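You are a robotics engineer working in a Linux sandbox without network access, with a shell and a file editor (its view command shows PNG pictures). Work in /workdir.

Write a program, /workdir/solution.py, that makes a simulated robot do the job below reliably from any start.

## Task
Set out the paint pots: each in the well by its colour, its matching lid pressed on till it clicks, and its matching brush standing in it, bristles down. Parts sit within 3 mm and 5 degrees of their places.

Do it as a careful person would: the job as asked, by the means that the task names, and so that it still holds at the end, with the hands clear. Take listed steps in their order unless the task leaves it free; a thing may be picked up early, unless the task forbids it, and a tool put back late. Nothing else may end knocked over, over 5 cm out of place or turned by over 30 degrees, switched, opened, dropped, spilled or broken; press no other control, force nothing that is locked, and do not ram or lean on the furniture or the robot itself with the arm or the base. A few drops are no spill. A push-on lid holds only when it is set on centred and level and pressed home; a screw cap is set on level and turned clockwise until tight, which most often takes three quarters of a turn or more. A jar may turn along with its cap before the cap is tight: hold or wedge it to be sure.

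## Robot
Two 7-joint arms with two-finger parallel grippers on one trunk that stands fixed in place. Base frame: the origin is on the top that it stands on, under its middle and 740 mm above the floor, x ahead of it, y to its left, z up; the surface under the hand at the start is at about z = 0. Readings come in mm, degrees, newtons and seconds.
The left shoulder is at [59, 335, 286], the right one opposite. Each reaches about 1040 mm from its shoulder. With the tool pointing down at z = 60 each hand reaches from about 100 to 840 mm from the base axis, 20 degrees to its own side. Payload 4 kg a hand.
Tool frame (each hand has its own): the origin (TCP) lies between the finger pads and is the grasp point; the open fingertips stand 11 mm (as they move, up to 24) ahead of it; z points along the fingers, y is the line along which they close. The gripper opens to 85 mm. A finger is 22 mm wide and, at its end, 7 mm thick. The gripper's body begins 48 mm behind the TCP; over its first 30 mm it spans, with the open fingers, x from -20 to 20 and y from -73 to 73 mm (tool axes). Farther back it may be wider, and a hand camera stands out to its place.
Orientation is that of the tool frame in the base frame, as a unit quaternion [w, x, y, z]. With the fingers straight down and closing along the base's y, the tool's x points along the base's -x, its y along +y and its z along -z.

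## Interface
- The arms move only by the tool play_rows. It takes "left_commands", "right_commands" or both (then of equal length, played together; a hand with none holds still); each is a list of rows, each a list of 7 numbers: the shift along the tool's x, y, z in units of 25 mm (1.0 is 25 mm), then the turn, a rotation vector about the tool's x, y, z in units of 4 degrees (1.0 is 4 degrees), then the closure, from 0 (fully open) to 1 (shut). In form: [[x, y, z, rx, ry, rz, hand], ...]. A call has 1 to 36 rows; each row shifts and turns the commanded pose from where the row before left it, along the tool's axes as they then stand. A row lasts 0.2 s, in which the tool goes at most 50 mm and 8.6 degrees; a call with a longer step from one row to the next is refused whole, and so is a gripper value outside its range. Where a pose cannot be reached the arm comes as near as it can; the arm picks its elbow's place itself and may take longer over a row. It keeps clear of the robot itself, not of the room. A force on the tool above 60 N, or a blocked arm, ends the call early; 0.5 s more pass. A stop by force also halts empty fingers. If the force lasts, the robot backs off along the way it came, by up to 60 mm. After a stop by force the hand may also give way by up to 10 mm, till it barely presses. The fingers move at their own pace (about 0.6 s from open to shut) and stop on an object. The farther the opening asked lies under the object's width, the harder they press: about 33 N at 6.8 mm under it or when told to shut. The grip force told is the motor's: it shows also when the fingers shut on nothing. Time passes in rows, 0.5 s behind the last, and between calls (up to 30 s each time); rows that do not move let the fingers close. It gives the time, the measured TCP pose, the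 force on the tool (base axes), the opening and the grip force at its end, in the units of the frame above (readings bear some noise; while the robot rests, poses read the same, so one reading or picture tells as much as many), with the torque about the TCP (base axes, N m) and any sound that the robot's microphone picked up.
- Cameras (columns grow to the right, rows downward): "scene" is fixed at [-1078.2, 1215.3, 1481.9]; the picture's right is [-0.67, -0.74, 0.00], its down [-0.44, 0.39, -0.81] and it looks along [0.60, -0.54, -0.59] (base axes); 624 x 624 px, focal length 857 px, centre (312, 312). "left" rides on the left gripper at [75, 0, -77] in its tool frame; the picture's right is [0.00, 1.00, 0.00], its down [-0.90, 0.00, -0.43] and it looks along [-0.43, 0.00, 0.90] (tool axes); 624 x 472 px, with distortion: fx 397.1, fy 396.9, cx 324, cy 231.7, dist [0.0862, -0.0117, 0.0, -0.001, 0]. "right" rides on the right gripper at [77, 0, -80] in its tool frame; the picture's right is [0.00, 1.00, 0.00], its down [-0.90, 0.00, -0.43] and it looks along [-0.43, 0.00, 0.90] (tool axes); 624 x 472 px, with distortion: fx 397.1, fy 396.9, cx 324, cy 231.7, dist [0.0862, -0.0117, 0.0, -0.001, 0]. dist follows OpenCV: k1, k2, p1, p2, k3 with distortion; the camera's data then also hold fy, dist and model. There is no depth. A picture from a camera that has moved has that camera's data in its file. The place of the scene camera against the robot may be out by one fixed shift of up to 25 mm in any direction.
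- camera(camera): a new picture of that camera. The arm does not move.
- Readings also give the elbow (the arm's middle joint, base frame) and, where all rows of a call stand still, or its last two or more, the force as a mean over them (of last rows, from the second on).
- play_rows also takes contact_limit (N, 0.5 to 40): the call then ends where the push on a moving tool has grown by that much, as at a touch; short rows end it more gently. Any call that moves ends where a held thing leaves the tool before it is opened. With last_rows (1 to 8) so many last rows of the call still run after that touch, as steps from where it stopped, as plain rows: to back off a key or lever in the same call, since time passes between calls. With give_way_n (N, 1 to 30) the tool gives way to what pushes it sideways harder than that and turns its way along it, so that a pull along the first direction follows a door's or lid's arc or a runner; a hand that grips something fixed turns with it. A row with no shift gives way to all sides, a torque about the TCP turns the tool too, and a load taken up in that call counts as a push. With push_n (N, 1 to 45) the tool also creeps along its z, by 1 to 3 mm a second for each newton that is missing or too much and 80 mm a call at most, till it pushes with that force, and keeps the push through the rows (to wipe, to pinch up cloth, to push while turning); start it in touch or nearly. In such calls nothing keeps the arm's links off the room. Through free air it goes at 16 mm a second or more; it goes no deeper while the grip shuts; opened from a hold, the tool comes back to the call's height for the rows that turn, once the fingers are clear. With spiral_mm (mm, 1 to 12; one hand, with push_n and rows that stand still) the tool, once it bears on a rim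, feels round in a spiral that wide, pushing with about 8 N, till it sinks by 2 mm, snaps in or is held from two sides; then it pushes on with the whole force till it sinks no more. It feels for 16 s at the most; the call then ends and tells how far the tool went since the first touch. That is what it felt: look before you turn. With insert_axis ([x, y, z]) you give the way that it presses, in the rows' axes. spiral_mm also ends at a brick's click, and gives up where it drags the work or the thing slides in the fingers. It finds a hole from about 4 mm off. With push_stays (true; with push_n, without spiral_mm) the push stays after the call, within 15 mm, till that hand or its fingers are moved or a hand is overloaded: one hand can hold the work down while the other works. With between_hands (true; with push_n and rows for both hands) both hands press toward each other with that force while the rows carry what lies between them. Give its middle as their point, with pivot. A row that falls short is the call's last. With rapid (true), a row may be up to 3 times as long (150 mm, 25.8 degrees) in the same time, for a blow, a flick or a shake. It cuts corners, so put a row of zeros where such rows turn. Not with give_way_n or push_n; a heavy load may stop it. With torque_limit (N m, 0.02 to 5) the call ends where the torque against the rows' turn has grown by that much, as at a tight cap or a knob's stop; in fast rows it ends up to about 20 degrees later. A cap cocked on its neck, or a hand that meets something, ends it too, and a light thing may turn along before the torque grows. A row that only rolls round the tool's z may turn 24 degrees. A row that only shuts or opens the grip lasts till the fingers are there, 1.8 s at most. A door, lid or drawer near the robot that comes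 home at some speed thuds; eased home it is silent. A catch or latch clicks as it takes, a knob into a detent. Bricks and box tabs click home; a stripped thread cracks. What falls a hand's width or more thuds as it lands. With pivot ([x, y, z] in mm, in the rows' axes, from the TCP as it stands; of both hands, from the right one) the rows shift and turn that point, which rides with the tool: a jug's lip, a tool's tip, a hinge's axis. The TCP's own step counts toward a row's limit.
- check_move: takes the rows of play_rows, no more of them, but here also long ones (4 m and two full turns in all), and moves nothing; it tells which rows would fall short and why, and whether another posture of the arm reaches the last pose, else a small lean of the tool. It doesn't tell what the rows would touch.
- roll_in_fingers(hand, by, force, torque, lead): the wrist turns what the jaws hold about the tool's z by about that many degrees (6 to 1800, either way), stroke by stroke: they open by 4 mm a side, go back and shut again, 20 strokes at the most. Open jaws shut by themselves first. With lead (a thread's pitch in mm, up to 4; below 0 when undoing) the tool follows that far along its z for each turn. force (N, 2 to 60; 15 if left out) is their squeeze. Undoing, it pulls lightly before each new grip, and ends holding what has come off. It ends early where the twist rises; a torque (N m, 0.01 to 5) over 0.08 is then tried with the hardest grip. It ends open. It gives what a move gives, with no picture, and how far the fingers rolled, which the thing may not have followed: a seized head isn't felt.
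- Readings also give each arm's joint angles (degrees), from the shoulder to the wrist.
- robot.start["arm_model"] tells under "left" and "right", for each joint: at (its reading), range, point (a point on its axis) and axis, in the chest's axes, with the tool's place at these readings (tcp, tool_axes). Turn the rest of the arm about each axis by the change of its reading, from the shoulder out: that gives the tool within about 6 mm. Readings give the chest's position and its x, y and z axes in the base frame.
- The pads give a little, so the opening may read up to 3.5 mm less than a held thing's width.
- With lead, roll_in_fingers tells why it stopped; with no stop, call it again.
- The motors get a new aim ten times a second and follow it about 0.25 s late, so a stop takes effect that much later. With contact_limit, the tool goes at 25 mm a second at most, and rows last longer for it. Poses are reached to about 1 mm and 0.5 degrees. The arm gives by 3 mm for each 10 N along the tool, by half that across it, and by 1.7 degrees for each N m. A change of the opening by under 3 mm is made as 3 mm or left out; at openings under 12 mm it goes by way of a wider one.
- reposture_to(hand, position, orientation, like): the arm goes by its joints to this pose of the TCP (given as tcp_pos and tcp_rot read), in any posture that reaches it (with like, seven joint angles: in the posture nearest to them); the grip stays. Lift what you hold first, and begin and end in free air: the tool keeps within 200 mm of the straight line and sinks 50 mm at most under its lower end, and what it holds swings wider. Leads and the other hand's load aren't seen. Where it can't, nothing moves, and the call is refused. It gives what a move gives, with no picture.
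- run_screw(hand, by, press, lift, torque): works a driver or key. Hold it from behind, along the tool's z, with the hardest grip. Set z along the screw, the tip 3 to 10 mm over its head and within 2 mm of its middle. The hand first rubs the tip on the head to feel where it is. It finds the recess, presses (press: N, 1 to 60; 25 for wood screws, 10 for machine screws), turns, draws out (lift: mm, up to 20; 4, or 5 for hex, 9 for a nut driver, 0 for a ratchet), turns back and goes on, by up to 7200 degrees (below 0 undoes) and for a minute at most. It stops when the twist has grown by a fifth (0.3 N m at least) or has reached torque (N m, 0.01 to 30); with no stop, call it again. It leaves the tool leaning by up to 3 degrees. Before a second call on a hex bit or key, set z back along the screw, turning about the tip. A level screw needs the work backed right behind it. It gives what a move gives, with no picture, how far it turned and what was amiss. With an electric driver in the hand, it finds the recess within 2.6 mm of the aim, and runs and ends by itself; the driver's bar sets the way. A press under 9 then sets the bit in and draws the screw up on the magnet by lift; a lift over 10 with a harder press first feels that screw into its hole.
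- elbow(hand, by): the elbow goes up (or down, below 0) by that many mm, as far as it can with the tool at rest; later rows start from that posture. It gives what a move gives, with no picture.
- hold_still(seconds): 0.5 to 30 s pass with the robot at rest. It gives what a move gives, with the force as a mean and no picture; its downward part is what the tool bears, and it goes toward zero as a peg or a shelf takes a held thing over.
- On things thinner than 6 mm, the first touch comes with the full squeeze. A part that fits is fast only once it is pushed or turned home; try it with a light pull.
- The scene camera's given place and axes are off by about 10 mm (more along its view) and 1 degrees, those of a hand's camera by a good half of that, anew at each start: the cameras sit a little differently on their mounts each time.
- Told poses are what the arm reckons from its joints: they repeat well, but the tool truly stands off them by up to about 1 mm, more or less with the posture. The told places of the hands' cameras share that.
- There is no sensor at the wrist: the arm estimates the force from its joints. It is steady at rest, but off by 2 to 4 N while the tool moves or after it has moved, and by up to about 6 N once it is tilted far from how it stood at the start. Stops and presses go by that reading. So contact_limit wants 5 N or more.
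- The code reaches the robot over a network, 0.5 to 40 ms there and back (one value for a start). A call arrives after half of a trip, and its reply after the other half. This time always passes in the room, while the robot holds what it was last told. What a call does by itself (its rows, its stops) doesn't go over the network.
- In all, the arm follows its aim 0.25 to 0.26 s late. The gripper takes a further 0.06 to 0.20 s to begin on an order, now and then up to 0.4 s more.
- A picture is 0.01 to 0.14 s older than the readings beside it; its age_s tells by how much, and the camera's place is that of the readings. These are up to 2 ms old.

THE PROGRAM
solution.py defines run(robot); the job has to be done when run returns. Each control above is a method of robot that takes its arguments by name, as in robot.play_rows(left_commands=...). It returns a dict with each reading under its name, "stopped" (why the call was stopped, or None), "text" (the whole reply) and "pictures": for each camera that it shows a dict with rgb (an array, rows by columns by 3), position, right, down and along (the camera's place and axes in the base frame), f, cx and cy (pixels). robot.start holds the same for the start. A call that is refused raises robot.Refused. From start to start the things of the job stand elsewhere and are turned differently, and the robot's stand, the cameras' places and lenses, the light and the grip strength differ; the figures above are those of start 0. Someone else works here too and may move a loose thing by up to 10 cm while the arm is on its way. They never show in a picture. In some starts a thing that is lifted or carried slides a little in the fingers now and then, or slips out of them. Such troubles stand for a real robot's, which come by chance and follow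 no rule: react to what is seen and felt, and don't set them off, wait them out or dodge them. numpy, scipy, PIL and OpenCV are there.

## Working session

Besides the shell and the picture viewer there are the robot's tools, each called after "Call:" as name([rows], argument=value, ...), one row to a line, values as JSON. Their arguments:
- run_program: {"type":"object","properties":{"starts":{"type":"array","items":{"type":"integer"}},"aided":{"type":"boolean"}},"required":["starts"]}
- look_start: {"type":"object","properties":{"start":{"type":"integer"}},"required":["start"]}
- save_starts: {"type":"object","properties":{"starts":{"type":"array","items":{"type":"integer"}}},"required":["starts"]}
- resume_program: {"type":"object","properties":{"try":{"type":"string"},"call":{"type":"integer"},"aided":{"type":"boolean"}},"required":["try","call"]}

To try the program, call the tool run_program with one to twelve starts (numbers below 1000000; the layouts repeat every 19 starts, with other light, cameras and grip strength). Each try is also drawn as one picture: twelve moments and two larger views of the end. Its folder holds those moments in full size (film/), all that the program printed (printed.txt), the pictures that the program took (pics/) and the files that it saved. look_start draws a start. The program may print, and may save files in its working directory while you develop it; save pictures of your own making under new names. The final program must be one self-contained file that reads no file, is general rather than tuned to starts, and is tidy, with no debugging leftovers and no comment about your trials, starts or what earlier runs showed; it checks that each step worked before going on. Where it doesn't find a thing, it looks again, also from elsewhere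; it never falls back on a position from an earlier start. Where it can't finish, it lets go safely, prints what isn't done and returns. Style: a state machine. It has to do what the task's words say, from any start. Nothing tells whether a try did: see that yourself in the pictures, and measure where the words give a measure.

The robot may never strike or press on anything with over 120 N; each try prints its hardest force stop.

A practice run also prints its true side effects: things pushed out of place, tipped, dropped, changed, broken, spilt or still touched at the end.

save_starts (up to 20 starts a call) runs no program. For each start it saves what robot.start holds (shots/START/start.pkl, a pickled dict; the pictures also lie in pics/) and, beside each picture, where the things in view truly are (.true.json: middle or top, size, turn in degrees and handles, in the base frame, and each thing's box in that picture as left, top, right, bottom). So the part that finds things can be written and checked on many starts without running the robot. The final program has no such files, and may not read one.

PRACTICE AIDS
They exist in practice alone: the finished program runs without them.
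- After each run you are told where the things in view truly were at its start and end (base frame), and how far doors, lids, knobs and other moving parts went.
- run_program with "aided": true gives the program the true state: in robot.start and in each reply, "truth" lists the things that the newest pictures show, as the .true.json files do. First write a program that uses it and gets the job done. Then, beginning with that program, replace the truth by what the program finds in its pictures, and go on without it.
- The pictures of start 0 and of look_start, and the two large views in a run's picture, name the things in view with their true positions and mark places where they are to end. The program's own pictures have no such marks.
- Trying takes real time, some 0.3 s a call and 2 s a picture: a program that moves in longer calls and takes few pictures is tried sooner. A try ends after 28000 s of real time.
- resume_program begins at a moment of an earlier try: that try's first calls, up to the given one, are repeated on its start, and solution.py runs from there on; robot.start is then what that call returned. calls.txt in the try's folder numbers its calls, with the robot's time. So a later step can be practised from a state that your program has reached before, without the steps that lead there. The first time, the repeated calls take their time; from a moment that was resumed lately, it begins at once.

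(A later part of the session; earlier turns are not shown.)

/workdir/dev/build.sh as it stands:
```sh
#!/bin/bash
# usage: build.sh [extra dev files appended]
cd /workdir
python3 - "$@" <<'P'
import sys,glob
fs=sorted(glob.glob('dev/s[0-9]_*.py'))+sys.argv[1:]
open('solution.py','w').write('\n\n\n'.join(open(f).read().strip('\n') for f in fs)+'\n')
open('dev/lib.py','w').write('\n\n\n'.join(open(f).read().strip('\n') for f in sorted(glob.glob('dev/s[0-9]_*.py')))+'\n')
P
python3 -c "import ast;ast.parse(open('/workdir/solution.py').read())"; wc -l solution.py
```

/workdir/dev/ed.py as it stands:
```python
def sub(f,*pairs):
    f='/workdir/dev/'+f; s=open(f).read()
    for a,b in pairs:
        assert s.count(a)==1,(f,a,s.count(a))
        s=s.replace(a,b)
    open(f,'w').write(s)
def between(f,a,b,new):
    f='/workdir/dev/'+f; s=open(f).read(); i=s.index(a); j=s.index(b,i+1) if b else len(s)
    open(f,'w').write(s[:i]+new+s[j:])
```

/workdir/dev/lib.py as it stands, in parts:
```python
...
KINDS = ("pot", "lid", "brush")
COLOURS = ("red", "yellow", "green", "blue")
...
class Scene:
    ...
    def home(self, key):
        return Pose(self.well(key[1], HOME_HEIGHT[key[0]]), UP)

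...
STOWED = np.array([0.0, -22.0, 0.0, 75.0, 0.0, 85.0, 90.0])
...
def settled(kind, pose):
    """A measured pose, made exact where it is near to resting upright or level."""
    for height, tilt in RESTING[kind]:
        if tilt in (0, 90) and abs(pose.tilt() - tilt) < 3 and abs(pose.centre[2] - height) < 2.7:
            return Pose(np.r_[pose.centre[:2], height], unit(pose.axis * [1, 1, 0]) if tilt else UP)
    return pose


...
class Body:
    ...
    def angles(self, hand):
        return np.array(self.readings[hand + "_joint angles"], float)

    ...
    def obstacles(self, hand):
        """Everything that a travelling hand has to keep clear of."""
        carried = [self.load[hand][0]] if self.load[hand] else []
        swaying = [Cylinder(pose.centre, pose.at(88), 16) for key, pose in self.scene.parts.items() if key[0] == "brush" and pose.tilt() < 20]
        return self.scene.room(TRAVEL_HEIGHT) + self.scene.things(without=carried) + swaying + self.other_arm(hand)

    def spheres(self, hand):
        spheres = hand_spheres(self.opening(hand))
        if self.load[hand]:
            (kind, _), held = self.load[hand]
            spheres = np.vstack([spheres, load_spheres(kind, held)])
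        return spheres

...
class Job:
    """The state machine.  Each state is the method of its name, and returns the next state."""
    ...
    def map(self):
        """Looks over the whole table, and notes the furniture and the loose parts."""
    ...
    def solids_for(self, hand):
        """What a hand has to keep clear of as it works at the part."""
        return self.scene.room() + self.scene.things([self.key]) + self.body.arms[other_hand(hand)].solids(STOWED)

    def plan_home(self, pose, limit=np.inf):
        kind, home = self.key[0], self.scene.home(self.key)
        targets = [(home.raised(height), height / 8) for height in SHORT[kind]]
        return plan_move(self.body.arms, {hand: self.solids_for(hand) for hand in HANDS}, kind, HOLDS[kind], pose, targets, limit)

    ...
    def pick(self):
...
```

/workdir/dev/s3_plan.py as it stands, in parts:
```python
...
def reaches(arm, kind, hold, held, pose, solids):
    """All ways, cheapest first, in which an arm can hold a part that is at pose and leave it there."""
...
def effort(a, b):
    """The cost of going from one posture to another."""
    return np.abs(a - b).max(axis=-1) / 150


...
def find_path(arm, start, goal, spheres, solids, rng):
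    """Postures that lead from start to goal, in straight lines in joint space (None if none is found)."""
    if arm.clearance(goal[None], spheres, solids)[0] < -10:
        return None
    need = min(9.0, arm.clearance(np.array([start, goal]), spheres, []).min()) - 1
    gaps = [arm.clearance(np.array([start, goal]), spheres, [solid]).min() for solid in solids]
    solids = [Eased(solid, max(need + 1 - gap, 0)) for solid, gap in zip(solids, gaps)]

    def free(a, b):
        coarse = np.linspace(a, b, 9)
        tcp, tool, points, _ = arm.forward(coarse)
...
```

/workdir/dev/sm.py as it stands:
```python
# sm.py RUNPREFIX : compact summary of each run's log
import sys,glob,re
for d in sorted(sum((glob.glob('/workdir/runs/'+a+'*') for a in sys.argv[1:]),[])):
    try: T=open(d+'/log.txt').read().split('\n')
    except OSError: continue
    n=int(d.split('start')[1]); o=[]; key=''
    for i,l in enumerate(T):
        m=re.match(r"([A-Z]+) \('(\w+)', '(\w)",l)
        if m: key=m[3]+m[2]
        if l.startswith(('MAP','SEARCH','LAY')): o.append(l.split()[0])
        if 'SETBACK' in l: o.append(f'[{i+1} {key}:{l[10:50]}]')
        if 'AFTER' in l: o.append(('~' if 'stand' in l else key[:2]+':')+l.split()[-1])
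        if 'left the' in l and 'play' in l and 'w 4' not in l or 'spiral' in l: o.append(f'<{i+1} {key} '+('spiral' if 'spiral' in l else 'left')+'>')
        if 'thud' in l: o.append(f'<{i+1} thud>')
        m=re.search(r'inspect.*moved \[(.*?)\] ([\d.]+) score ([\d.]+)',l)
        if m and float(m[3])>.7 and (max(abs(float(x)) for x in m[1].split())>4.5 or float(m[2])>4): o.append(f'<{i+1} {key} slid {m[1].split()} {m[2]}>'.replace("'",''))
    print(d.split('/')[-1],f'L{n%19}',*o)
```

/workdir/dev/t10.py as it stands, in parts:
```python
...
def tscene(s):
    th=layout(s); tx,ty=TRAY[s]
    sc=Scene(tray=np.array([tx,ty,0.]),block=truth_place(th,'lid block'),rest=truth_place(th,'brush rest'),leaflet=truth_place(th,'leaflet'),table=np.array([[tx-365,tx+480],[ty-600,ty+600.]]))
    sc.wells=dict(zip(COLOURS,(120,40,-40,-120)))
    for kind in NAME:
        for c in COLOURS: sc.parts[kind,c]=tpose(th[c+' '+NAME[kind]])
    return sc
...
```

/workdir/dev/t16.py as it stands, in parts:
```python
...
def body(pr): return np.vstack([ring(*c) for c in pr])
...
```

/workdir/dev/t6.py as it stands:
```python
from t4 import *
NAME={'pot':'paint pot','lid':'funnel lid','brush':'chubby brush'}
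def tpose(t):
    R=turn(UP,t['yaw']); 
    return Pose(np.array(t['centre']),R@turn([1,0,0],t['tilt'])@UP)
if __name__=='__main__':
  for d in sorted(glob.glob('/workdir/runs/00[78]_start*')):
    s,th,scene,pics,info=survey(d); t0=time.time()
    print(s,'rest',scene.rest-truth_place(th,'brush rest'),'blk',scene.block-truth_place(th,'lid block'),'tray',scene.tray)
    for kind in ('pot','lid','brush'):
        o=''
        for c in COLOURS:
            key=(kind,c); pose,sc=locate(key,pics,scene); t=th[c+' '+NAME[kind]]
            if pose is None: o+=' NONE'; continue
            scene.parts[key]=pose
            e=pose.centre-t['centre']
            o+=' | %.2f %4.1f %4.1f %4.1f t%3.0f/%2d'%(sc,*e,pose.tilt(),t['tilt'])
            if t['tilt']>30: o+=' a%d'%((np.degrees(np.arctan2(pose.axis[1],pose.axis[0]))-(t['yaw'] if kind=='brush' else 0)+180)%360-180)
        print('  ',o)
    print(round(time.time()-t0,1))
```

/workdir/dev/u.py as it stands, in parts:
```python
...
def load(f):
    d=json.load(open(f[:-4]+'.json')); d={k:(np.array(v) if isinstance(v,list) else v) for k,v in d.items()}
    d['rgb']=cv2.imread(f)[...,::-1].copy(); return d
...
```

```bash
cd /workdir/dev; cat t10.py; grep -h "   plan" ../runs/016_start209/log.txt ../runs/016_start222/log.txt; for d in ../runs/01[0-6]*; do [ -f $d/snaps.pkl ] && echo -n "$(basename $d) "; done
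```

```text
from t6 import *
TRAY={0:(260,-30),1:(210,-80),2:(310,20),3:(310,20),4:(310,-180),5:(310,-80),6:(310,-180),7:(310,20),8:(310,20),9:(310,20),10:(260,70),16:(310,20),11:(260,-180),12:(260,20),13:(210,-130),14:(310,20),15:(260,-180),17:(310,20),18:(260,-30)}
def tscene(s):
    th=layout(s); tx,ty=TRAY[s]
    sc=Scene(tray=np.array([tx,ty,0.]),block=truth_place(th,'lid block'),rest=truth_place(th,'brush rest'),leaflet=truth_place(th,'leaflet'),table=np.array([[tx-365,tx+480],[ty-600,ty+600.]]))
    sc.wells=dict(zip(COLOURS,(120,40,-40,-120)))
    for kind in NAME:
        for c in COLOURS: sc.parts[kind,c]=tpose(th[c+' '+NAME[kind]])
    return sc
start=pickle.load(open('/workdir/shots/0/start.pkl','rb')); arms={h:Arm(start,h) for h in HANDS}
if __name__=='__main__':
    import os
    if not os.path.exists('/tmp/ax.pkl'):
        AX={}
        for d in glob.glob('/workdir/runs/00[78]_start*'):
            s,th,scene,pics,info=survey(d)
            for c in COLOURS:
                if th[c+' funnel lid']['tilt']>30: AX[s,c]=locate(('lid',c),pics,scene)[0].axis
        pickle.dump(AX,open('/tmp/ax.pkl','wb'))
    AX=pickle.load(open('/tmp/ax.pkl','rb'))
    for s in map(int,sys.argv[1:]):
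        sc=tscene(s); t0=time.time()
        for (ss,c),a in AX.items():
            if ss==s: sc.parts['lid',c].axis=a
        o=''
        for kind in NAME:
            for c in COLOURS:
                key=kind,c
                obs={h:sc.room()+sc.things([key])+arms[other_hand(h)].solids(STOWED) for h in HANDS}
                target=sc.home(key)
                if kind=='brush': target.centre[2]+=15
                p=plan_move(arms,obs,kind,sc.parts[key],target)
                o+=' NONE' if p is None else ' %s%d/%.1f'%(p.hand[0],np.round(np.degrees(np.arctan2(p.held.axis[0],-p.held.axis[2]))),p.cost)+('*' if kind=='lid' and sc.parts[key].tilt()>30 else '')
                sc.parts[key]=sc.home(key)
            o+=' |'
        print(s,o,round(time.time()-t0),flush=True)
   plan right 20 0 lean 0.0 cost 0.3 to [261.4  89.1  38. ]
   plan left 20 0 lean 0.0 cost 0.6 to [260.7   9.1  38. ]
   plan left 20 0 lean 0.0 cost 1.3 to [260.  -70.9  38. ]
   plan right 20 -6 lean -15.0 cost 1.5 to [ 259.4 -150.9   38. ]
   plan right 16 -14.5 lean 0.0 cost 2.2 to [261.4  89.1  50.5]
   plan right 16 -14.5 lean 0.0 cost 2.4 to [260.7   9.1  50.5]
   plan right 16 -4 lean 0.0 cost 1.6 to [260.  -70.9  50.5]
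   plan left 16 -14.5 lean 0.0 cost 2.8 to [ 259.4 -150.9   50.5]
   plan left 22 -20 lean -90.0 cost 3.9 to [261.4  89.1  98. ]
   plan left 22 -20 lean -75.0 cost 4.1 to [260.7   9.1  98. ]
   plan left 22 -20 lean -90.0 cost 6.7 to [340. 320.  18.]
   plan right 22 -20 lean 90.0 cost 6.4 to [260.  -70.9  98. ]
   plan left 22 -20 lean -75.0 cost 5.7 to [ 259.4 -150.9   98. ]
   plan right 20 0 lean 0.0 cost 0.5 to [211.2 -10.3  38. ]
   plan left 20 -6 lean -15.0 cost 1.4 to [210.8 -90.3  38. ]
   plan right 20 -6 lean -15.0 cost 1.4 to [ 210.4 -170.3   38. ]
   plan right 20 -6 lean -15.0 cost 1.3 to [ 210.4 -170.3   38. ]
   plan left 20 -6 lean -15.0 cost 1.6 to [ 210.  -250.3   38. ]
   plan left 20 -6 lean -15.0 cost 1.5 to [ 210.  -250.3   38. ]
   plan right 16 -4 lean 0.0 cost 1.2 to [211.2 -10.3  50.5]
   plan left 16 -14.5 lean 0.0 cost 3.0 to [210.8 -90.3  50.5]
   plan left 16 -4 lean 0.0 cost 2.0 to [ 210.4 -170.3   50.5]
   plan left 16 -14.5 lean 0.0 cost 2.8 to [ 210.  -250.3   50.5]
   plan right 22 -20 lean -75.0 cost 4.3 to [211.2 -10.3  98. ]
   plan left -20 -20 lean -90.0 cost 7.6 to [320. 240.  18.]
   plan right -45 -20 lean -90.0 cost 8.1 to [320. 240.  18.]
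   plan right 22 -20 lean 90.0 cost 7.4 to [210.8 -90.3  98. ]
   plan right 22 -20 lean -75.0 cost 4.7 to [ 210.4 -170.3   98. ]
   plan right 22 -20 lean -90.0 cost 5.1 to [ 210.  -250.3   98. ]
014_start102 015_start102 016_start209 016_start210 016_start213 016_start214 016_start219 016_start222 
```

```bash
cd /workdir/dev; cat > t24.py <<'E'
import os; os.environ['OMP_NUM_THREADS']='1'; os.environ['OPENBLAS_NUM_THREADS']='1'
from t10 import *
AX=pickle.load(open('/tmp/ax.pkl','rb'))
class R: start=start
def job(s):
    sc=tscene(s)
    for (ss,c),a in AX.items():
        if ss==s: sc.parts['lid',c].axis=a
    j=Job(R); j.scene=j.body.scene=sc; return j,sc
def desc(j,p):
    if p is None: return 'NONE'
    a=j.body.arms[p.hand]; w=reaches(a,j.key[0],p.hold,p.held,p.target,j.solids_for(p.hand)); w=min(w,key=lambda w:w.cost+effort(p.pick.lifted_angles,w.lifted_angles))
    return '%s%d/%.1f/J%d,%d'%(p.hand[0],np.round(np.degrees(np.arctan2(p.held.axis[0],-p.held.axis[2]))),p.cost,p.pick.lifted_angles[0],w.lifted_angles[0])
if __name__=='__main__':
  for s in map(int,sys.argv[2:]):
    j,sc=job(s); t0=time.time(); o=''
    for kind in KINDS:
        for c in COLOURS:
            j.key=key=kind,c
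            if kind in sys.argv[1]: o+=' '+desc(j,j.plan_home(settled(kind,sc.parts[key])))
            sc.parts[key]=sc.home(key)
        o+=' |'
    print(s,o,round(time.time()-t0),flush=True)
E
ls /tmp/ax.pkl; (python3 t24.py potlidbrush 0 1 2 3 4 5 6 7 8 > /tmp/a1 2>&1 &  python3 t24.py potlidbrush 9 10 11 12 13 14 15 16 17 18 > /tmp/a2 2>&1; wait); cat /tmp/a1 /tmp/a2
```

```text
/tmp/ax.pkl
0  r0/0.3/J58,64 l0/0.6/J-4,57 l0/1.3/J-19,63 r-15/1.5/J82,31 | r0/2.5/J44,64 r0/2.6/J21,59 r0/1.6/J68,52 l0/2.8/J55,67 | l-90/4.0/J75,-7 l-75/4.4/J78,94 l-75/8.4/J63,89 l-75/5.7/J78,90 | 16
1  r0/0.5/J60,67 r0/0.8/J75,62 r-15/1.7/J71,51 r-15/1.5/J69,40 | r-60/6.2/J40,95 l0/3.0/J64,67 l45/6.0/J-3,96 l0/2.8/J60,74 | l-75/4.1/J77,11 r90/5.7/J16,0 r90/5.3/J-40,-13 r-90/5.9/J-42,-38 | 20
2  l0/0.7/J9,36 l0/0.8/J1,46 r15/1.6/J76,42 r0/0.7/J70,42 | r0/2.8/J42,61 r15/2.8/J-14,66 l-45/5.1/J26,82 l0/2.8/J45,59 | l-90/4.3/J75,-18 l-90/5.2/J76,90 r-90/4.9/J-26,94 r-90/4.4/J-27,-12 | 16
3  r0/0.5/J57,61 l0/1.0/J-13,46 l-15/1.5/J-13,52 r0/0.8/J76,42 | r0/2.8/J46,61 r0/1.3/J23,57 l0/2.9/J26,54 l0/2.8/J43,59 | l-90/3.6/J77,-17 l-75/4.0/J82,92 l-90/4.4/J76,92 l-75/4.5/J82,95 | 14
4  l0/0.3/J39,57 r0/1.1/J75,36 r-15/1.5/J96,33 l0/0.6/J74,68 | r0/2.8/J31,46 r0/2.9/J11,36 l15/2.8/J4,60 l0/2.8/J51,68 | r-75/4.4/J-69,-1 l-60/4.4/J75,33 r-75/4.8/J-71,-22 r-90/4.0/J-47,-64 | 11
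5  l0/0.3/J29,48 r0/0.5/J72,48 r-15/1.6/J70,29 r-15/1.3/J73,33 | r0/2.8/J44,55 l0/2.7/J56,55 l-45/5.1/J30,85 l0/2.8/J45,64 | l-90/3.9/J74,-3 l-75/3.5/J76,94 l-90/6.8/J78,86 r-90/4.7/J27,-26 | 12
6  l0/0.3/J36,57 l0/0.4/J25,61 l-15/1.5/J10,72 r-15/1.4/J71,14 | r0/2.9/J17,46 r0/3.0/J-4,36 l0/2.8/J47,65 r0/4.3/J6,6 | r-75/4.1/J-64,0 r-75/4.8/J-69,-12 r-75/4.4/J-67,-22 r-90/4.3/J-54,-50 | 9
7  l-15/1.2/J8,35 l0/0.6/J-22,46 r-30/2.3/J69,31 r0/0.6/J79,42 | r0/2.8/J53,61 r15/2.8/J0,66 l0/3.0/J19,54 l-45/5.6/J44,85 | l-75/4.0/J79,87 l-75/3.7/J74,92 l-75/3.7/J77,94 l-75/3.8/J76,94 | 16
8  r0/0.4/J59,61 l0/1.3/J-16,46 r-15/1.5/J74,41 r0/0.6/J77,42 | r0/2.8/J48,61 r0/1.3/J12,57 l0/2.9/J27,54 r-45/7.3/J5,8 | l-90/4.1/J73,-18 l-75/3.6/J75,92 l-75/4.2/J76,92 l-75/4.0/J76,95 | 9
9  l0/0.7/J10,36 l0/0.7/J-8,46 r0/0.8/J64,50 r0/0.6/J80,42 | r0/2.8/J46,61 r0/1.3/J19,57 l-30/5.0/J19,73 l-30/3.7/J30,76 | l-90/3.9/J75,-17 l-75/3.4/J73,92 l-75/3.9/J77,92 l-75/3.5/J77,94 | 15
10  r0/0.3/J68,68 l-15/1.4/J0,45 l-45/3.2/J-40,46 r0/0.5/J87,54 | r0/2.8/J54,68 l-45/5.0/J42,80 r0/1.6/J60,60 l0/2.8/J46,62 | l-90/3.7/J76,-21 l-75/5.4/J85,90 l-90/7.3/J77,95 l-75/7.8/J82,88 | 17
11  l0/0.3/J36,62 l0/0.4/J27,66 r-15/1.4/J71,30 l0/0.6/J78,72 | r0/2.9/J25,53 r0/1.9/J-1,43 l0/1.2/J41,69 l0/2.8/J59,72 | r-75/4.2/J-67,-1 r-75/4.7/J-69,-13 r-75/4.4/J-69,-25 r-90/4.4/J-54,-42 | 9
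12  r0/0.4/J62,66 r0/0.5/J69,62 l-15/1.6/J-23,56 r-15/1.4/J73,38 | l-30/5.5/J52,18 r0/2.9/J33,62 l0/2.9/J29,60 l0/2.8/J45,64 | l-90/4.0/J63,-15 l-75/3.8/J70,13 l-75/4.0/J71,21 l-75/3.7/J71,29 | 13
13  r0/0.5/J63,64 l-15/1.4/J12,65 r-15/1.4/J98,55 l-15/1.6/J53,70 | r0/1.2/J39,64 l0/3.0/J64,70 l0/2.0/J42,73 l0/2.8/J61,75 | r-75/4.2/J-88,7 NONE r-75/4.5/J-89,-20 r-90/4.7/J-76,-33 | 15
14  r0/0.3/J66,61 l0/0.5/J-2,46 r0/1.1/J66,50 r0/0.6/J86,42 | r0/2.8/J46,61 r0/2.2/J25,57 l0/1.3/J15,54 l0/2.8/J45,59 | l-60/3.9/J77,5 l-75/3.7/J64,92 l-75/3.7/J69,94 l-75/3.8/J67,94 | 10
15  r0/0.5/J67,53 l-15/1.4/J29,74 r-15/1.6/J76,17 l-15/1.6/J71,66 | l0/3.1/J53,62 l0/3.2/J65,66 l0/1.3/J35,69 l0/2.8/J61,72 | r-75/4.4/J-57,-1 l-60/4.2/J77,38 r-75/4.4/J-49,-25 r-90/3.7/J-37,-64 | 14
16  l-15/1.2/J7,33 l-15/1.6/J-34,37 l-15/1.5/J-10,52 r0/0.7/J72,42 | r0/2.8/J43,61 r0/2.9/J26,57 l0/2.9/J29,54 l0/2.8/J43,59 | l-60/3.8/J75,5 l-75/3.3/J61,92 l-75/3.4/J68,94 l-75/3.5/J65,94 | 11
17  r0/0.4/J60,61 l0/0.5/J-5,46 l0/1.3/J-21,54 r0/0.8/J67,42 | r0/2.8/J41,61 r0/2.9/J26,57 l0/1.3/J14,54 l0/2.8/J41,59 | l-90/4.4/J73,-18 l-75/4.7/J78,92 r-90/4.6/J-27,94 r-90/4.0/J-21,-12 | 13
18  r0/0.5/J59,64 l-15/1.5/J-8,54 r-30/2.5/J70,30 l-15/1.5/J5,63 | r0/2.8/J43,64 r0/2.9/J23,59 r0/1.5/J65,52 l0/2.8/J49,67 | l-90/4.4/J77,-7 r90/6.0/J-32,11 r90/5.2/J-36,-4 r-90/4.2/J-32,-16 | 10
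```

```bash
cd /workdir/dev; python3 - <<'E'
from ed import *
sub('s3_plan.py',("spheres, solids)[0] < -10:","spheres, solids)[0] < -25:"))
E
./build.sh dev/dbg.py; cat >> t23.py <<'E'
b.readings['right_joint angles']=STOWED; h='left'
print([(lambda p:p and len(p))(find_path(b.arms[h],b.angles(h),STOWED,b.spheres(h),b.obstacles(h),np.random.default_rng(seed))) for seed in range(8)])
E
python3 t23.py | grep -v '^ \|^\[(\|\[\['
```

```text
1981 solution.py
left [212.4 -31.2 173.7] [-0.91806662] [None, None, None, None, None, None, None, None] 0.9132575690746307
right [345.3 -80.1 208.4] [12.] [1, 1, 1, 1, 1, 1, 1, 1] 0.014430999755859375
[] 36
[] 36
[2, 2, 2, 2, 2, 2, 2, 2]
```

Call:
run_program(starts=[230,231,234,236,237,239], aided=true)

```text
start 230: the program ran to its end; ended at 942 s after 572 calls; force stops 0; side effects: none; picture: runs/019_start230/film.png
truly, at the start (base frame, mm): red paint pot middle [486.0, 256.0, 30.0], turned -48.0 degrees; red chubby brush middle [294.0, -406.0, 24.0], turned -60.0 degrees; yellow paint pot middle [395.0, 317.0, 30.0], turned 131.0 degrees; yellow chubby brush middle [220.0, -275.0, 24.0], turned -60.0 degrees; green paint pot middle [193.0, 411.0, 30.0], turned -43.0 degrees; green chubby brush middle [269.0, -362.0, 24.0], turned -60.0 degrees; blue paint pot middle [265.0, 251.0, 30.0], turned -147.0 degrees; red funnel lid middle [432.0, 10.0, 29.0], turned -78.0 degrees; yellow funnel lid middle [476.0, -213.0, 20.0], turned 107.0 degrees; green funnel lid middle [477.0, 104.0, 20.0], turned -103.0 degrees; blue funnel lid middle [449.0, -68.0, 29.0], turned -78.0 degrees; leaflet middle [653.0, -61.0, 133.0], turned -84.0 degrees; lid block middle [441.0, -29.0, 19.0], turned -78.0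 degrees; brush rest middle [258.0, -341.0, 13.0], turned -60.0 degrees
truly, at the end (base frame, mm): red paint pot middle [310.0, 140.0, 38.0], turned -57.0 degrees; red chubby brush middle [310.0, 141.0, 98.0], turned -32.0 degrees; yellow paint pot middle [310.0, 60.0, 38.0], turned 91.0 degrees; yellow chubby brush middle [309.0, 60.0, 98.0], turned 149.0 degrees; green paint pot middle [310.0, -20.0, 38.0], turned -23.0 degrees; green chubby brush middle [311.0, -21.0, 98.0], turned 93.0 degrees; blue paint pot middle [310.0, -100.0, 38.0], turned -118.0 degrees; blue chubby brush middle [309.0, -100.0, 98.0], turned -153.0 degrees; red funnel lid middle [310.0, 140.0, 50.0], turned -68.0 degrees; yellow funnel lid middle [310.0, 60.0, 50.0], turned 163.0 degrees; green funnel lid middle [310.0, -20.0, 50.0], turned -117.0 degrees; blue funnel lid middle [310.0, -100.0, 50.0], turned -87.0 degrees
All four paint pots are set out.

start 231: the program ran to its end; ended at 949 s after 542 calls; force stops 0; side effects: none; picture: runs/019_start231/film.png
truly, at the start (base frame, mm): red paint pot middle [427.0, 255.0, 30.0], turned -28.0 degrees; yellow paint pot middle [377.0, 406.0, 30.0], turned -151.0 degrees; yellow chubby brush middle [215.0, -207.0, 24.0], turned -85.0 degrees; green paint pot middle [275.0, 420.0, 30.0], turned -122.0 degrees; green chubby brush middle [224.0, -307.0, 24.0], turned -85.0 degrees; blue paint pot middle [212.0, 306.0, 30.0], turned -21.0 degrees; blue chubby brush middle [220.0, -259.0, 24.0], turned -85.0 degrees; red funnel lid middle [430.0, 60.0, 29.0], turned -90.0 degrees; yellow funnel lid middle [408.0, -180.0, 23.0], turned -167.0 degrees; green funnel lid middle [430.0, 140.0, 29.0], turned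 -90.0 degrees; blue funnel lid middle [430.0, -20.0, 29.0], turned -90.0 degrees; lid block middle [430.0, 20.0, 19.0], turned -90.0 degrees; leaflet middle [645.0, 9.0, 133.0], turned -98.0 degrees; brush rest middle [222.0, -283.0, 13.0], turned -85.0 degrees
truly, at the end (base frame, mm): red paint pot middle [310.0, 140.0, 38.0], turned 22.0 degrees; red chubby brush middle [311.0, 140.0, 98.0], turned -14.0 degrees; yellow paint pot middle [310.0, 60.0, 38.0], turned 179.0 degrees; yellow chubby brush middle [310.0, 61.0, 98.0], turned 130.0 degrees; green paint pot middle [310.0, -20.0, 38.0], turned -131.0 degrees; green chubby brush middle [310.0, -19.0, 98.0], turned 131.0 degrees; blue paint pot middle [310.0, -100.0, 38.0], turned -21.0 degrees; blue chubby brush middle [311.0, -100.0, 98.0], turned 69.0 degrees; red funnel lid middle [310.0, 140.0, 50.0], turned -79.0 degrees; yellow funnel lid middle [310.0, 60.0, 50.0], turned -126.0 degrees; green funnel lid middle [310.0, -20.0, 50.0], turned -90.0 degrees; blue funnel lid middle [310.0, -100.0, 50.0], turned -90.0 degrees
All four paint pots are set out.

start 234: the program ran to its end; ended at 1033 s after 659 calls; force stops 0; side effects: none; picture: runs/019_start234/film.png
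truly, at the start (base frame, mm): red paint pot middle [440.0, 48.0, 30.0], turned 121.0 degrees; red chubby brush middle [249.0, -552.0, 24.0], turned -55.0 degrees; yellow paint pot middle [451.0, 142.0, 30.0], turned -113.0 degrees; yellow chubby brush middle [163.0, -429.0, 24.0], turned -55.0 degrees; green paint pot middle [268.0, 299.0, 30.0], turned -155.0 degrees; green chubby brush middle [220.0, -511.0, 24.0], turned -55.0 degrees; blue paint pot middle [171.0, 136.0, 30.0], turned -82.0 degrees; blue chubby brush middle [193.0, -471.0, 24.0], turned -55.0 degrees; red funnel lid middle [461.0, -200.0, 29.0], turned -93.0 degrees; yellow funnel lid middle [453.0, -360.0, 29.0], turned -93.0 degrees; green funnel lid middle [466.0, -120.0, 29.0], turned -93.0 degrees; blue funnel lid middle [457.0, -280.0, 29.0], turned -93.0 degrees; leaflet middle [648.0, -148.0, 133.0], turned -96.0 degrees; lid block middle [459.0, -240.0, 19.0], turned -93.0 degrees; brush rest middle [207.0, -491.0, 13.0], turned -55.0 degrees
truly, at the end (base frame, mm): red paint pot middle [310.0, -60.0, 38.0], turned 81.0 degrees; red chubby brush middle [311.0, -59.0, 98.0], turned -135.0 degrees; yellow paint pot middle [310.0, -140.0, 38.0], turned -143.0 degrees; yellow chubby brush middle [311.0, -140.0, 98.0], turned -109.0 degrees; green paint pot middle [310.0, -220.0, 38.0], turned 75.0 degrees; green chubby brush middle [311.0, -219.0, 98.0], turned -130.0 degrees; blue paint pot middle [310.0, -300.0, 38.0], turned -72.0 degrees; blue chubby brush middle [310.0, -300.0, 98.0], turned -155.0 degrees; red funnel lid middle [310.0, -60.0, 50.0], turned -43.0 degrees; yellow funnel lid middle [310.0, -140.0, 50.0], turned -75.0 degrees; green funnel lid middle [310.0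, -220.0, 50.0], turned -123.0 degrees; blue funnel lid middle [310.0, -300.0, 51.0], turned -73.0 degrees
All four paint pots are set out.

start 236: the program ran to its end; ended at 1250 s after 719 calls; force stops 0; side effects: none; picture: runs/019_start236/film.png
truly, at the start (base frame, mm): red paint pot middle [399.0, 241.0, 30.0], turned 92.0 degrees; red chubby brush middle [225.0, -406.0, 24.0], turned -117.0 degrees; yellow paint pot middle [358.0, 414.0, 30.0], turned -137.0 degrees; yellow chubby brush middle [293.0, -272.0, 24.0], turned -117.0 degrees; green paint pot middle [196.0, 380.0, 30.0], turned -61.0 degrees; green chubby brush middle [248.0, -361.0, 24.0], turned -117.0 degrees; blue paint pot middle [172.0, 201.0, 30.0], turned 102.0 degrees; blue chubby brush middle [270.0, -318.0, 24.0], turned -117.0 degrees; red funnel lid middle [410.0, 64.0, 29.0], turned -94.0 degrees; yellow funnel lid middle [451.0, -243.0, 23.0], turned 32.0 degrees; green funnel lid middle [416.0, 144.0, 29.0], turned -94.0 degrees; blue funnel lid middle [457.0, -93.0, 20.0], turned -139.0 degrees; leaflet middle [631.0, -73.0, 133.0], turned -90.0 degrees; lid block middle [408.0, 24.0, 19.0], turned -94.0 degrees; brush rest middle [259.0, -340.0, 13.0], turned -117.0 degrees
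truly, at the end (base frame, mm): red paint pot middle [310.0, 140.0, 38.0], turned 92.0 degrees; red chubby brush middle [309.0, 140.0, 98.0], turned -28.0 degrees; yellow paint pot middle [310.0, 60.0, 38.0], turned -176.0 degrees; yellow chubby brush middle [309.0, 62.0, 98.0], turned 134.0 degrees; green paint pot middle [310.0, -20.0, 38.0], turned -40.0 degrees; green chubby brush middle [310.0, -19.0, 98.0], turned 120.0 degrees; blue chubby brush middle [310.0, -100.0, 98.0], turned 89.0 degrees; red funnel lid middle [310.0, 140.0, 50.0], turned -94.0 degrees; yellow funnel lid middle [310.0, 60.0, 50.0], turned 33.0 degrees; green funnel lid middle [310.0, -20.0, 50.0], turned -104.0 degrees; blue funnel lid middle [310.0, -100.0, 50.0], turned -23.0 degrees
find blue lid: no grasp takes it to its place
something on the table has moved
something on the table has moved
All four paint pots are set out.

start 237: the program ran to its end; ended at 1233 s after 761 calls; force stops 0; side effects: none; picture: runs/019_start237/film.png
truly, at the start (base frame, mm): red paint pot middle [464.0, 256.0, 30.0], turned -83.0 degrees; red chubby brush middle [223.0, -398.0, 24.0], turned -120.0 degrees; yellow paint pot middle [406.0, 381.0, 30.0], turned -132.0 degrees; yellow chubby brush middle [298.0, -268.0, 24.0], turned -120.0 degrees; green paint pot middle [361.0, 297.0, 30.0], turned -86.0 degrees; blue paint pot middle [136.0, 150.0, 30.0], turned -50.0 degrees; blue chubby brush middle [272.0, -313.0, 24.0], turned -120.0 degrees; red funnel lid middle [415.0, 46.0, 29.0], turned -88.0 degrees; yellow funnel lid middle [472.0, -182.0, 23.0], turned 167.0 degrees; green funnel lid middle [479.0, 138.0, 20.0], turned 79.0 degrees; blue funnel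 lid middle [479.0, -72.0, 20.0], turned -106.0 degrees; lid block middle [416.0, 6.0, 19.0], turned -88.0 degrees; leaflet middle [672.0, 32.0, 133.0], turned -92.0 degrees; brush rest middle [260.0, -334.0, 13.0], turned -120.0 degrees
truly, at the end (base frame, mm): red paint pot middle [310.0, 140.0, 38.0], turned -133.0 degrees; red chubby brush middle [309.0, 140.0, 98.0], turned -23.0 degrees; yellow paint pot middle [310.0, 60.0, 38.0], turned 139.0 degrees; yellow chubby brush middle [312.0, 60.0, 98.0], turned 136.0 degrees; green paint pot middle [310.0, -20.0, 38.0], turned -176.0 degrees; green chubby brush middle [311.0, -20.0, 98.0], turned 128.0 degrees; blue paint pot middle [310.0, -100.0, 38.0], turned -49.0 degrees; blue chubby brush middle [310.0, -101.0, 98.0], turned 97.0 degrees; red funnel lid middle [310.0, 140.0, 50.0], turned -57.0 degrees; yellow funnel lid middle [310.0, 60.0, 50.0], turned 167.0 degrees; green funnel lid middle [310.0, -20.0, 50.0], turned 63.0 degrees; blue funnel lid middle [310.0, -100.0, 50.0], turned -116.0 degrees
All four paint pots are set out.

start 239: the program ran to its end; ended at 1723 s after 971 calls; force stops 0; side effects: none; picture: runs/019_start239/film.png
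truly, at the start (base frame, mm): red paint pot middle [389.0, 86.0, 30.0], turned -88.0 degrees; red chubby brush middle [253.0, -572.0, 24.0], turned -72.0 degrees; yellow paint pot middle [511.0, 90.0, 30.0], turned 50.0 degrees; yellow chubby brush middle [206.0, -430.0, 24.0], turned -72.0 degrees; green paint pot middle [167.0, 157.0, 30.0], turned -115.0 degrees; green chubby brush middle [237.0, -525.0, 24.0], turned -72.0 degrees; blue paint pot middle [135.0, -45.0, 30.0], turned 104.0 degrees; blue chubby brush middle [222.0, -479.0, 24.0], turned -72.0 degrees; red funnel lid middle [396.0, -167.0, 29.0], turned -88.0 degrees; yellow funnel lid middle [505.0, -339.0, 23.0], turned 0.0 degrees; green funnel lid middle [494.0, -59.0, 23.0], turned 175.0 degrees; blue funnel lid middle [398.0, -247.0, 29.0], turned -88.0 degrees; leaflet middle [660.0, -249.0, 133.0], turned -87.0 degrees; brush rest middle [229.0, -502.0, 13.0], turned -72.0 degrees; lid block middle [397.0, -207.0, 19.0], turned -88.0 degrees
truly, at the end (base frame, mm): red chubby brush middle [312.0, -61.0, 98.0], turned -134.0 degrees; yellow paint pot middle [310.0, -140.0, 38.0], turned 1.0 degrees; yellow chubby brush middle [309.0, -140.0, 98.0], turned -108.0 degrees; green paint pot middle [310.0, -220.0, 38.0], turned -116.0 degrees; green chubby brush middle [311.0, -219.0, 98.0], turned -110.0 degrees; blue paint pot middle [310.0, -300.0, 38.0], turned 155.0 degrees; blue chubby brush middle [310.0, -301.0, 98.0], turned -150.0 degrees; red funnel lid middle [310.0, -60.0, 50.0], turned -48.0 degrees; yellow funnel lid middle [310.0, -140.0, 50.0], turned 1.0 degrees; green funnel lid middle [310.0, -220.0, 50.0], turned 131.0 degrees; blue funnel lid middle [310.0, -300.0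, 50.0], turned -99.0 degrees
truly, parts that move: small castor wheel turns from 0 (shut) to 360 (open) degrees: -0 at the start, -0 to -0 on the way, -0 at the end; small castor hood turns from 0 (shut) to 360 (open) degrees: 0 at the start, 0 to 0 on the way, 0 at the end
the red brush is not in its place any more
the yellow pot is not in its place any more
find yellow pot: no grasp takes it to its place
search yellow pot: it is not in sight
search yellow pot: it is not in sight
the green pot is not in its place any more
Not done: yellow pot
```

```bash
cd /workdir; python3 dev/sm.py 019; grep -n "REVIEW" -A45 runs/019_start239/log.txt | grep -v "repo\|play" | cut -c1-200 | head -70
```

```text
019_start230 L2 MAP rb:0,1t0 yb:-1,0t0 gb:1,-1t1 bb:3,2t3 ~-2,1t2 ~-1,0t0
019_start231 L3 MAP rb:1,0t2 yb:0,1t0 gb:0,1t1 bb:-2,1t2 ~1,0t0
019_start234 L6 MAP rb:1,1t0 yb:-5,3t6 ~1,0t0 gb:1,3t2 ~-5,-1t4 ~1,3t1 ~-2,-4t4 ~3,2t1 ~1,1t0 bb:1,4t3 ~0,0t0
019_start236 L8 MAP [309 blid:no grasp takes it to its place] MAP MAP MAP rb:-1,0t0 yb:2,-6t6 ~-1,2t0 gb:0,1t0 bb:1,4t3 ~0,0t0
019_start237 L9 MAP rb:1,2t2 ~-1,0t1 yb:-5,3t5 ~-1,-4t3 ~-5,-1t5 ~-7,0t8 ~-5,-2t6 ~2,0t0 gb:3,-2t1 ~-1,4t4 ~-1,4t4 ~1,0t0 bb:2,6t7 ~0,-1t1
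019_start239 L11 MAP <65 rpot spiral> <166 bpot spiral> rb:2,-1t0 yb:-3,2t3 ~-1,0t1 gb:1,1t0 bb:0,-1t1 [624 ypot:no grasp takes it to its place] MAP SEARCH [699 ypot:it is not in sight] MAP SEARCH [776 ypot:it is not in sight] MAP
567:REVIEW ('brush', 'blue') cpu 70
573-   register 544 [ 1.6  0.3 -1.2]
574-   register 547 [ 1.3 -0.8 -0.2]
575-   register 550 [ 0.2  0.3 -0.1]
576-   register 553 [ 0.6  0.5 -1.3]
577-   seated ('pot', 'blue') pics [553, 550] at [ 309.  -299.5   38. ] ax [-0.3 -0.2 57.3] moved [-0.2 -0.5 -0. ] 0.3 score 0.56 ERR [-1.   0.5 -0. ] tilt 0
578-   seated ('pot', 'yellow') pics [544, 547, 550, 553] at [ 310.3 -140.1   38. ] ax [ 0.9  0.4 57.3] moved [ 0.4 -1.  -0. ] 0.9 score 0.62 ERR [ 0.3 -0.1 -0. ] tilt 0
579-   seated ('pot', 'green') pics [547, 544, 550, 553] at [ 308.6 -218.2   38. ] ax [ 0.1  0.2 57.3] moved [-1.   0.8 -0. ] 0.2 score 0.61 ERR [-1.4  1.8 -0. ] tilt 0
580-   seated ('lid', 'red') pics [544, 547, 550, 553] at [311.3 -59.4  49.7] ax [ 0.2  0.2 57.3] moved [ 1.  -0.3 -0.8] 0.3 score 0.82 ERR [ 1.3  0.6 -0.3] tilt 0
581-   seated ('brush', 'yellow') pics [544, 547, 550, 553] at [ 309.7 -138.9   97.2] ax [-0.1  0.3 57.3] moved [-0.2  0.1 -0.8] 0.3 score 0.96 ERR [ 0.7  1.1 -0.8] tilt 1
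582-   seated ('brush', 'green') pics [547, 544, 550, 553] at [ 310.9 -218.    97.4] ax [ 0.5 -0.3 57.3] moved [ 1.3  1.1 -0.6] 0.6 score 0.96 ERR [-0.1  1.  -0.6] tilt 0
583-   seated ('brush', 'red') pics [544, 547, 550, 553] at [313.5 -59.8  97.5] ax [ 0.5 -0.  57.3] moved [ 3.1 -0.8 -0.5] 0.5 score 0.87 ERR [ 1.5  1.2 -0.5] tilt 0
584-   seated ('pot', 'red') pics [544, 547, 550, 553] at [311.  -58.4  38. ] ax [ 1.  -0.4 57.3] moved [ 0.7  0.7 -0. ] 1.1 score 0.73 ERR [ 1.   1.6 -0. ] tilt 0
585-   seated ('brush', 'blue') pics [553, 550] at [ 309.6 -300.    97.8] ax [ 0.2 -0.4 57.3] moved [ 0.4 -1.  -0.2] 0.4 score 0.93 ERR [-0.4  1.  -0.2] tilt 1
586-   seated ('lid', 'blue') pics [553, 550] at [ 309.1 -299.7   50.2] ax [ 0.4 -0.2 57.3] moved [-0.1 -0.6 -0.3] 0.5 score 0.90 ERR [-0.9  0.3  0.2] tilt 0
587-   seated ('lid', 'yellow') pics [544, 547, 550, 553] at [ 310.7 -139.5   50. ] ax [ 0.1 -0.5 57.3] moved [ 0.7 -0.4 -0.5] 0.5 score 0.83 ERR [0.7 0.5 0. ] tilt 0
588-   seated ('lid', 'green') pics [547, 544, 550, 553] at [ 309.3 -219.3   50. ] ax [ 0.4  0.1 57.3] moved [-0.3 -0.3 -0.5] 0.4 score 0.84 ERR [-0.7  0.7 -0. ] tilt 0
589-CHOOSE  cpu 74
590-FIND ('brush', 'red') cpu 74
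592-   locate ('brush', 'red') pics [556] at [312.  -60.1  97.9] ax [-0.6  0.7 57.3] moved [-0.6 -0.5 -0.2] 1.0 score 0.91 ERR [-0.   0.9 -0.1] tilt 0
593-STAND ('brush', 'red') cpu 74
596-   register 560 [ 1.5 -0.1 -0.9]
597-   seated ('brush', 'red') pics [560] at [312.2 -58.9  97.9] ax [ 0.6 -0.5 57.3] moved [ 1.9  0.2 -0.1] 0.8 score 0.87 ERR [ 0.2  2.1 -0.1] tilt 0
598-CHOOSE  cpu 74
599:REVIEW ('brush', 'red') cpu 74
604-   register 563 [ 0.3  0.3 -0.7]
605-   register 566 [ 1.5 -0.6  0. ]
606-   register 569 [0.  0.3 0.5]
607-   register 572 [ 0.4  0.4 -0.9]
608-   seated ('pot', 'blue') pics [572, 569, 563] at [ 308.9 -299.1   38. ] ax [-0.4  1.7 57.3] moved [-0.3 -0.1 -0. ] 1.7 score 0.71 ERR [-1.1  0.9 -0. ] tilt 0
609-   seated ('pot', 'green') pics [563, 569, 572] at [ 309.2 -218.5   38. ] ax [-0.  -1.  57.3] moved [-0.4  0.6  0. ] 1.0 score 0.62 ERR [-0.8  1.5  0. ] tilt 0
610-   seated ('lid', 'red') pics [563, 566, 569, 572] at [311.2 -59.5  49.9] ax [ 0.1  0.4 57.3] moved [ 0.9 -0.5 -0.6] 0.4 score 0.81 ERR [ 1.2  0.5 -0.1] tilt 0
611-   seated ('brush', 'yellow') pics [566, 563, 569, 572] at [ 309.7 -138.8   97.4] ax [ 0.   0.4 57.3] moved [-0.3  0.2 -0.6] 0.4 score 0.85 ERR [ 0.7  1.2 -0.6] tilt 1
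612-   seated ('brush', 'green') pics [566, 563, 569, 572] at [ 310.8 -217.7   97.3] ax [ 0.5 -0.1 57.3] moved [ 1.2  1.3 -0.7] 0.5 score 0.90 ERR [-0.2  1.3 -0.7] tilt 0
613-   seated ('brush', 'red') pics [563, 566, 569, 572] at [313.3 -59.9  97.7] ax [ 0.5 -0.1 57.3] moved [ 3.  -0.9 -0.3] 0.5 score 0.80 ERR [ 1.3  1.1 -0.3] tilt 0
614-   seated ('pot', 'red') pics [563, 566, 569, 572] at [310.8 -58.9  38. ] ax [ 0.6  0.  57.3] moved [ 0.4  0.1 -0. ] 0.6 score 0.64 ERR [ 0.8  1.1 -0. ] tilt 0
615-   seated ('brush', 'blue') pics [572, 569] at [ 309.6 -299.8   97.8] ax [ 0.1 -0.2 57.3] moved [ 0.3 -0.7 -0.2] 0.2 score 0.92 ERR [-0.4  1.2 -0.2] tilt 1
616-   seated ('lid', 'blue') pics [572, 569, 563] at [ 308.8 -299.4   50.8] ax [ 0.4 -0.1 57.3] moved [-0.4 -0.4  0.3] 0.4 score 0.92 ERR [-1.2  0.6  0.8] tilt 0
617-   seated ('lid', 'yellow') pics [566, 563, 569, 572] at [ 310.5 -139.4   50.2] ax [ 0.2 -0.3 57.3] moved [ 0.5 -0.4 -0.3] 0.4 score 0.89 ERR [0.5 0.6 0.2] tilt 0
618-   seated ('lid', 'green') pics [563, 569, 572] at [ 309.4 -219.3   50.6] ax [ 0.3  0.2 57.3] moved [-0.2 -0.3  0.1] 0.3 score 0.89 ERR [-0.6  0.7  0.6] tilt 0
619-CHOOSE  cpu 77
620-FIND ('pot', 'yellow') cpu 77
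623-   locate ('pot', 'yellow') pics [575, 578] at [ 311.  -135.4   38. ] ax [ 0.3  0.4 57.3] moved [ 1.   3.6 -0. ] 0.5 score 0.67 ERR [ 1.   4.6 -0. ] tilt 0
624-  SETBACK no grasp takes it to its place
625-RECOVER ('pot', 'yellow') cpu 151
626-MAP ('pot', 'yellow') cpu 151
643-[ -56.  792. -776.  420.] [ 396.5 -206.2    1. ] [ 225.4 -495.9   16.7] [ 564.3 -254.     2.7] {}
644-CHOOSE  cpu 159
--
798:REVIEW ('pot', 'yellow') cpu 203
803-   register 939 [ 1.1 -0.3  1. ]
804-   register 942 [ 1.6 -1.4  1.1]
805-   register 945 [-0.5 -0.6  0.1]
806-   register 948 [-0.1  0.6  1.3]
807-   seated ('pot', 'blue') pics [948, 945, 942, 939] at [ 308.2 -299.4   38. ] ax [-0.3  0.5 57.3] moved [-1.  -0.4 -0. ] 0.6 score 0.61 ERR [-1.8  0.6 -0. ] tilt 0
808-   seated ('pot', 'green') pics [945, 948, 942, 939] at [ 307.7 -218.5   39.9] ax [-4.5 -2.4 57.1] moved [-1.9  0.5  1.9] 5.1 score 0.54 ERR [-2.3  1.5  1.9] tilt 0
809-   seated ('lid', 'red') pics [939, 942] at [310.7 -59.   51. ] ax [-0.4 -0.1 57.3] moved [0.4 0.  0.5] 0.4 score 0.86 ERR [0.7 1.  1. ] tilt 0
810-   seated ('brush', 'yellow') pics [945, 948, 942, 939] at [ 308.7 -138.8   98. ] ax [-1.1  0.3 57.3] moved [-1.3  0.2  0. ] 1.2 score 0.96 ERR [-0.3  1.2  0. ] tilt 1
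811-   seated ('brush', 'green') pics [945, 948, 942, 939] at [ 309.9 -217.9   97.8] ax [-0.6 -0.3 57.3] moved [ 0.3  1.1 -0.2] 0.7 score 0.92 ERR [-1.1  1.1 -0.2] tilt 0
812-   seated ('brush', 'red') pics [939, 942] at [312.5 -60.2  97.9] ax [-0.5 -0.6 57.3] moved [ 2.1 -1.2 -0.1] 0.8 score 0.94 ERR [ 0.5  0.8 -0.1] tilt 0
813-   seated ('pot', 'red') pics [939, 942] at [310.2 -58.3  38. ] ax [ 0.  -0.4 57.3] moved [-0.2  0.7  0. ] 0.4 score 0.67 ERR [0.2 1.7 0. ] tilt 0
814-   seated ('brush', 'blue') pics [948, 945, 942, 939] at [ 308.7 -300.2   97.7] ax [-1.2 -0.4 57.3] moved [-0.5 -1.1 -0.3] 1.3 score 0.97 ERR [-1.3  0.8 -0.3] tilt 1
815-   seated ('lid', 'blue') pics [948, 945, 942, 939] at [ 308.5 -299.2   49.5] ax [ 0.  -0.4 57.3] moved [-0.7 -0.2 -1. ] 0.4 score 0.78 ERR [-1.5  0.8 -0.5] tilt 0
816-   seated ('lid', 'yellow') pics [948, 942, 939] at [ 310.3 -138.9   50.4] ax [ 0.3  0.1 57.3] moved [ 0.3  0.1 -0.1] 0.3 score 0.87 ERR [0.3 1.1 0.4] tilt 0
817-   seated ('lid', 'green') pics [945, 948, 942, 939] at [ 309.  -219.    50.1] ax [-0.1  0.3 57.3] moved [-0.6  0.  -0.4] 0.4 score 0.84 ERR [-1.   1.   0.1] tilt 0
818-CHOOSE  cpu 206
819-FIND ('pot', 'green') cpu 206
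821-   locate ('pot', 'green') pics [951] at [ 311.7 -216.8   38. ] ax [-0.2  1.  57.3] moved [ 2.1  2.2 -0. ] 1.0 score 0.60 ERR [ 1.7  3.2 -0. ] tilt 0
822-   seated ('pot', 'green') pics [951] at [ 310.8 -217.2   38. ] ax [-0.4  0.8 57.3] moved [ 1.2  1.8 -0. ] 0.9 score 0.58 ERR [ 0.8  2.8 -0. ] tilt 0
824-   locate ('pot', 'green') pics [954, 951] at [ 311.  -217.1   38. ] ax [-0.2  0.9 57.3] moved [ 1.4  1.9 -0. ] 0.9 score 0.60 ERR [ 1.   2.9 -0. ] tilt 0
```

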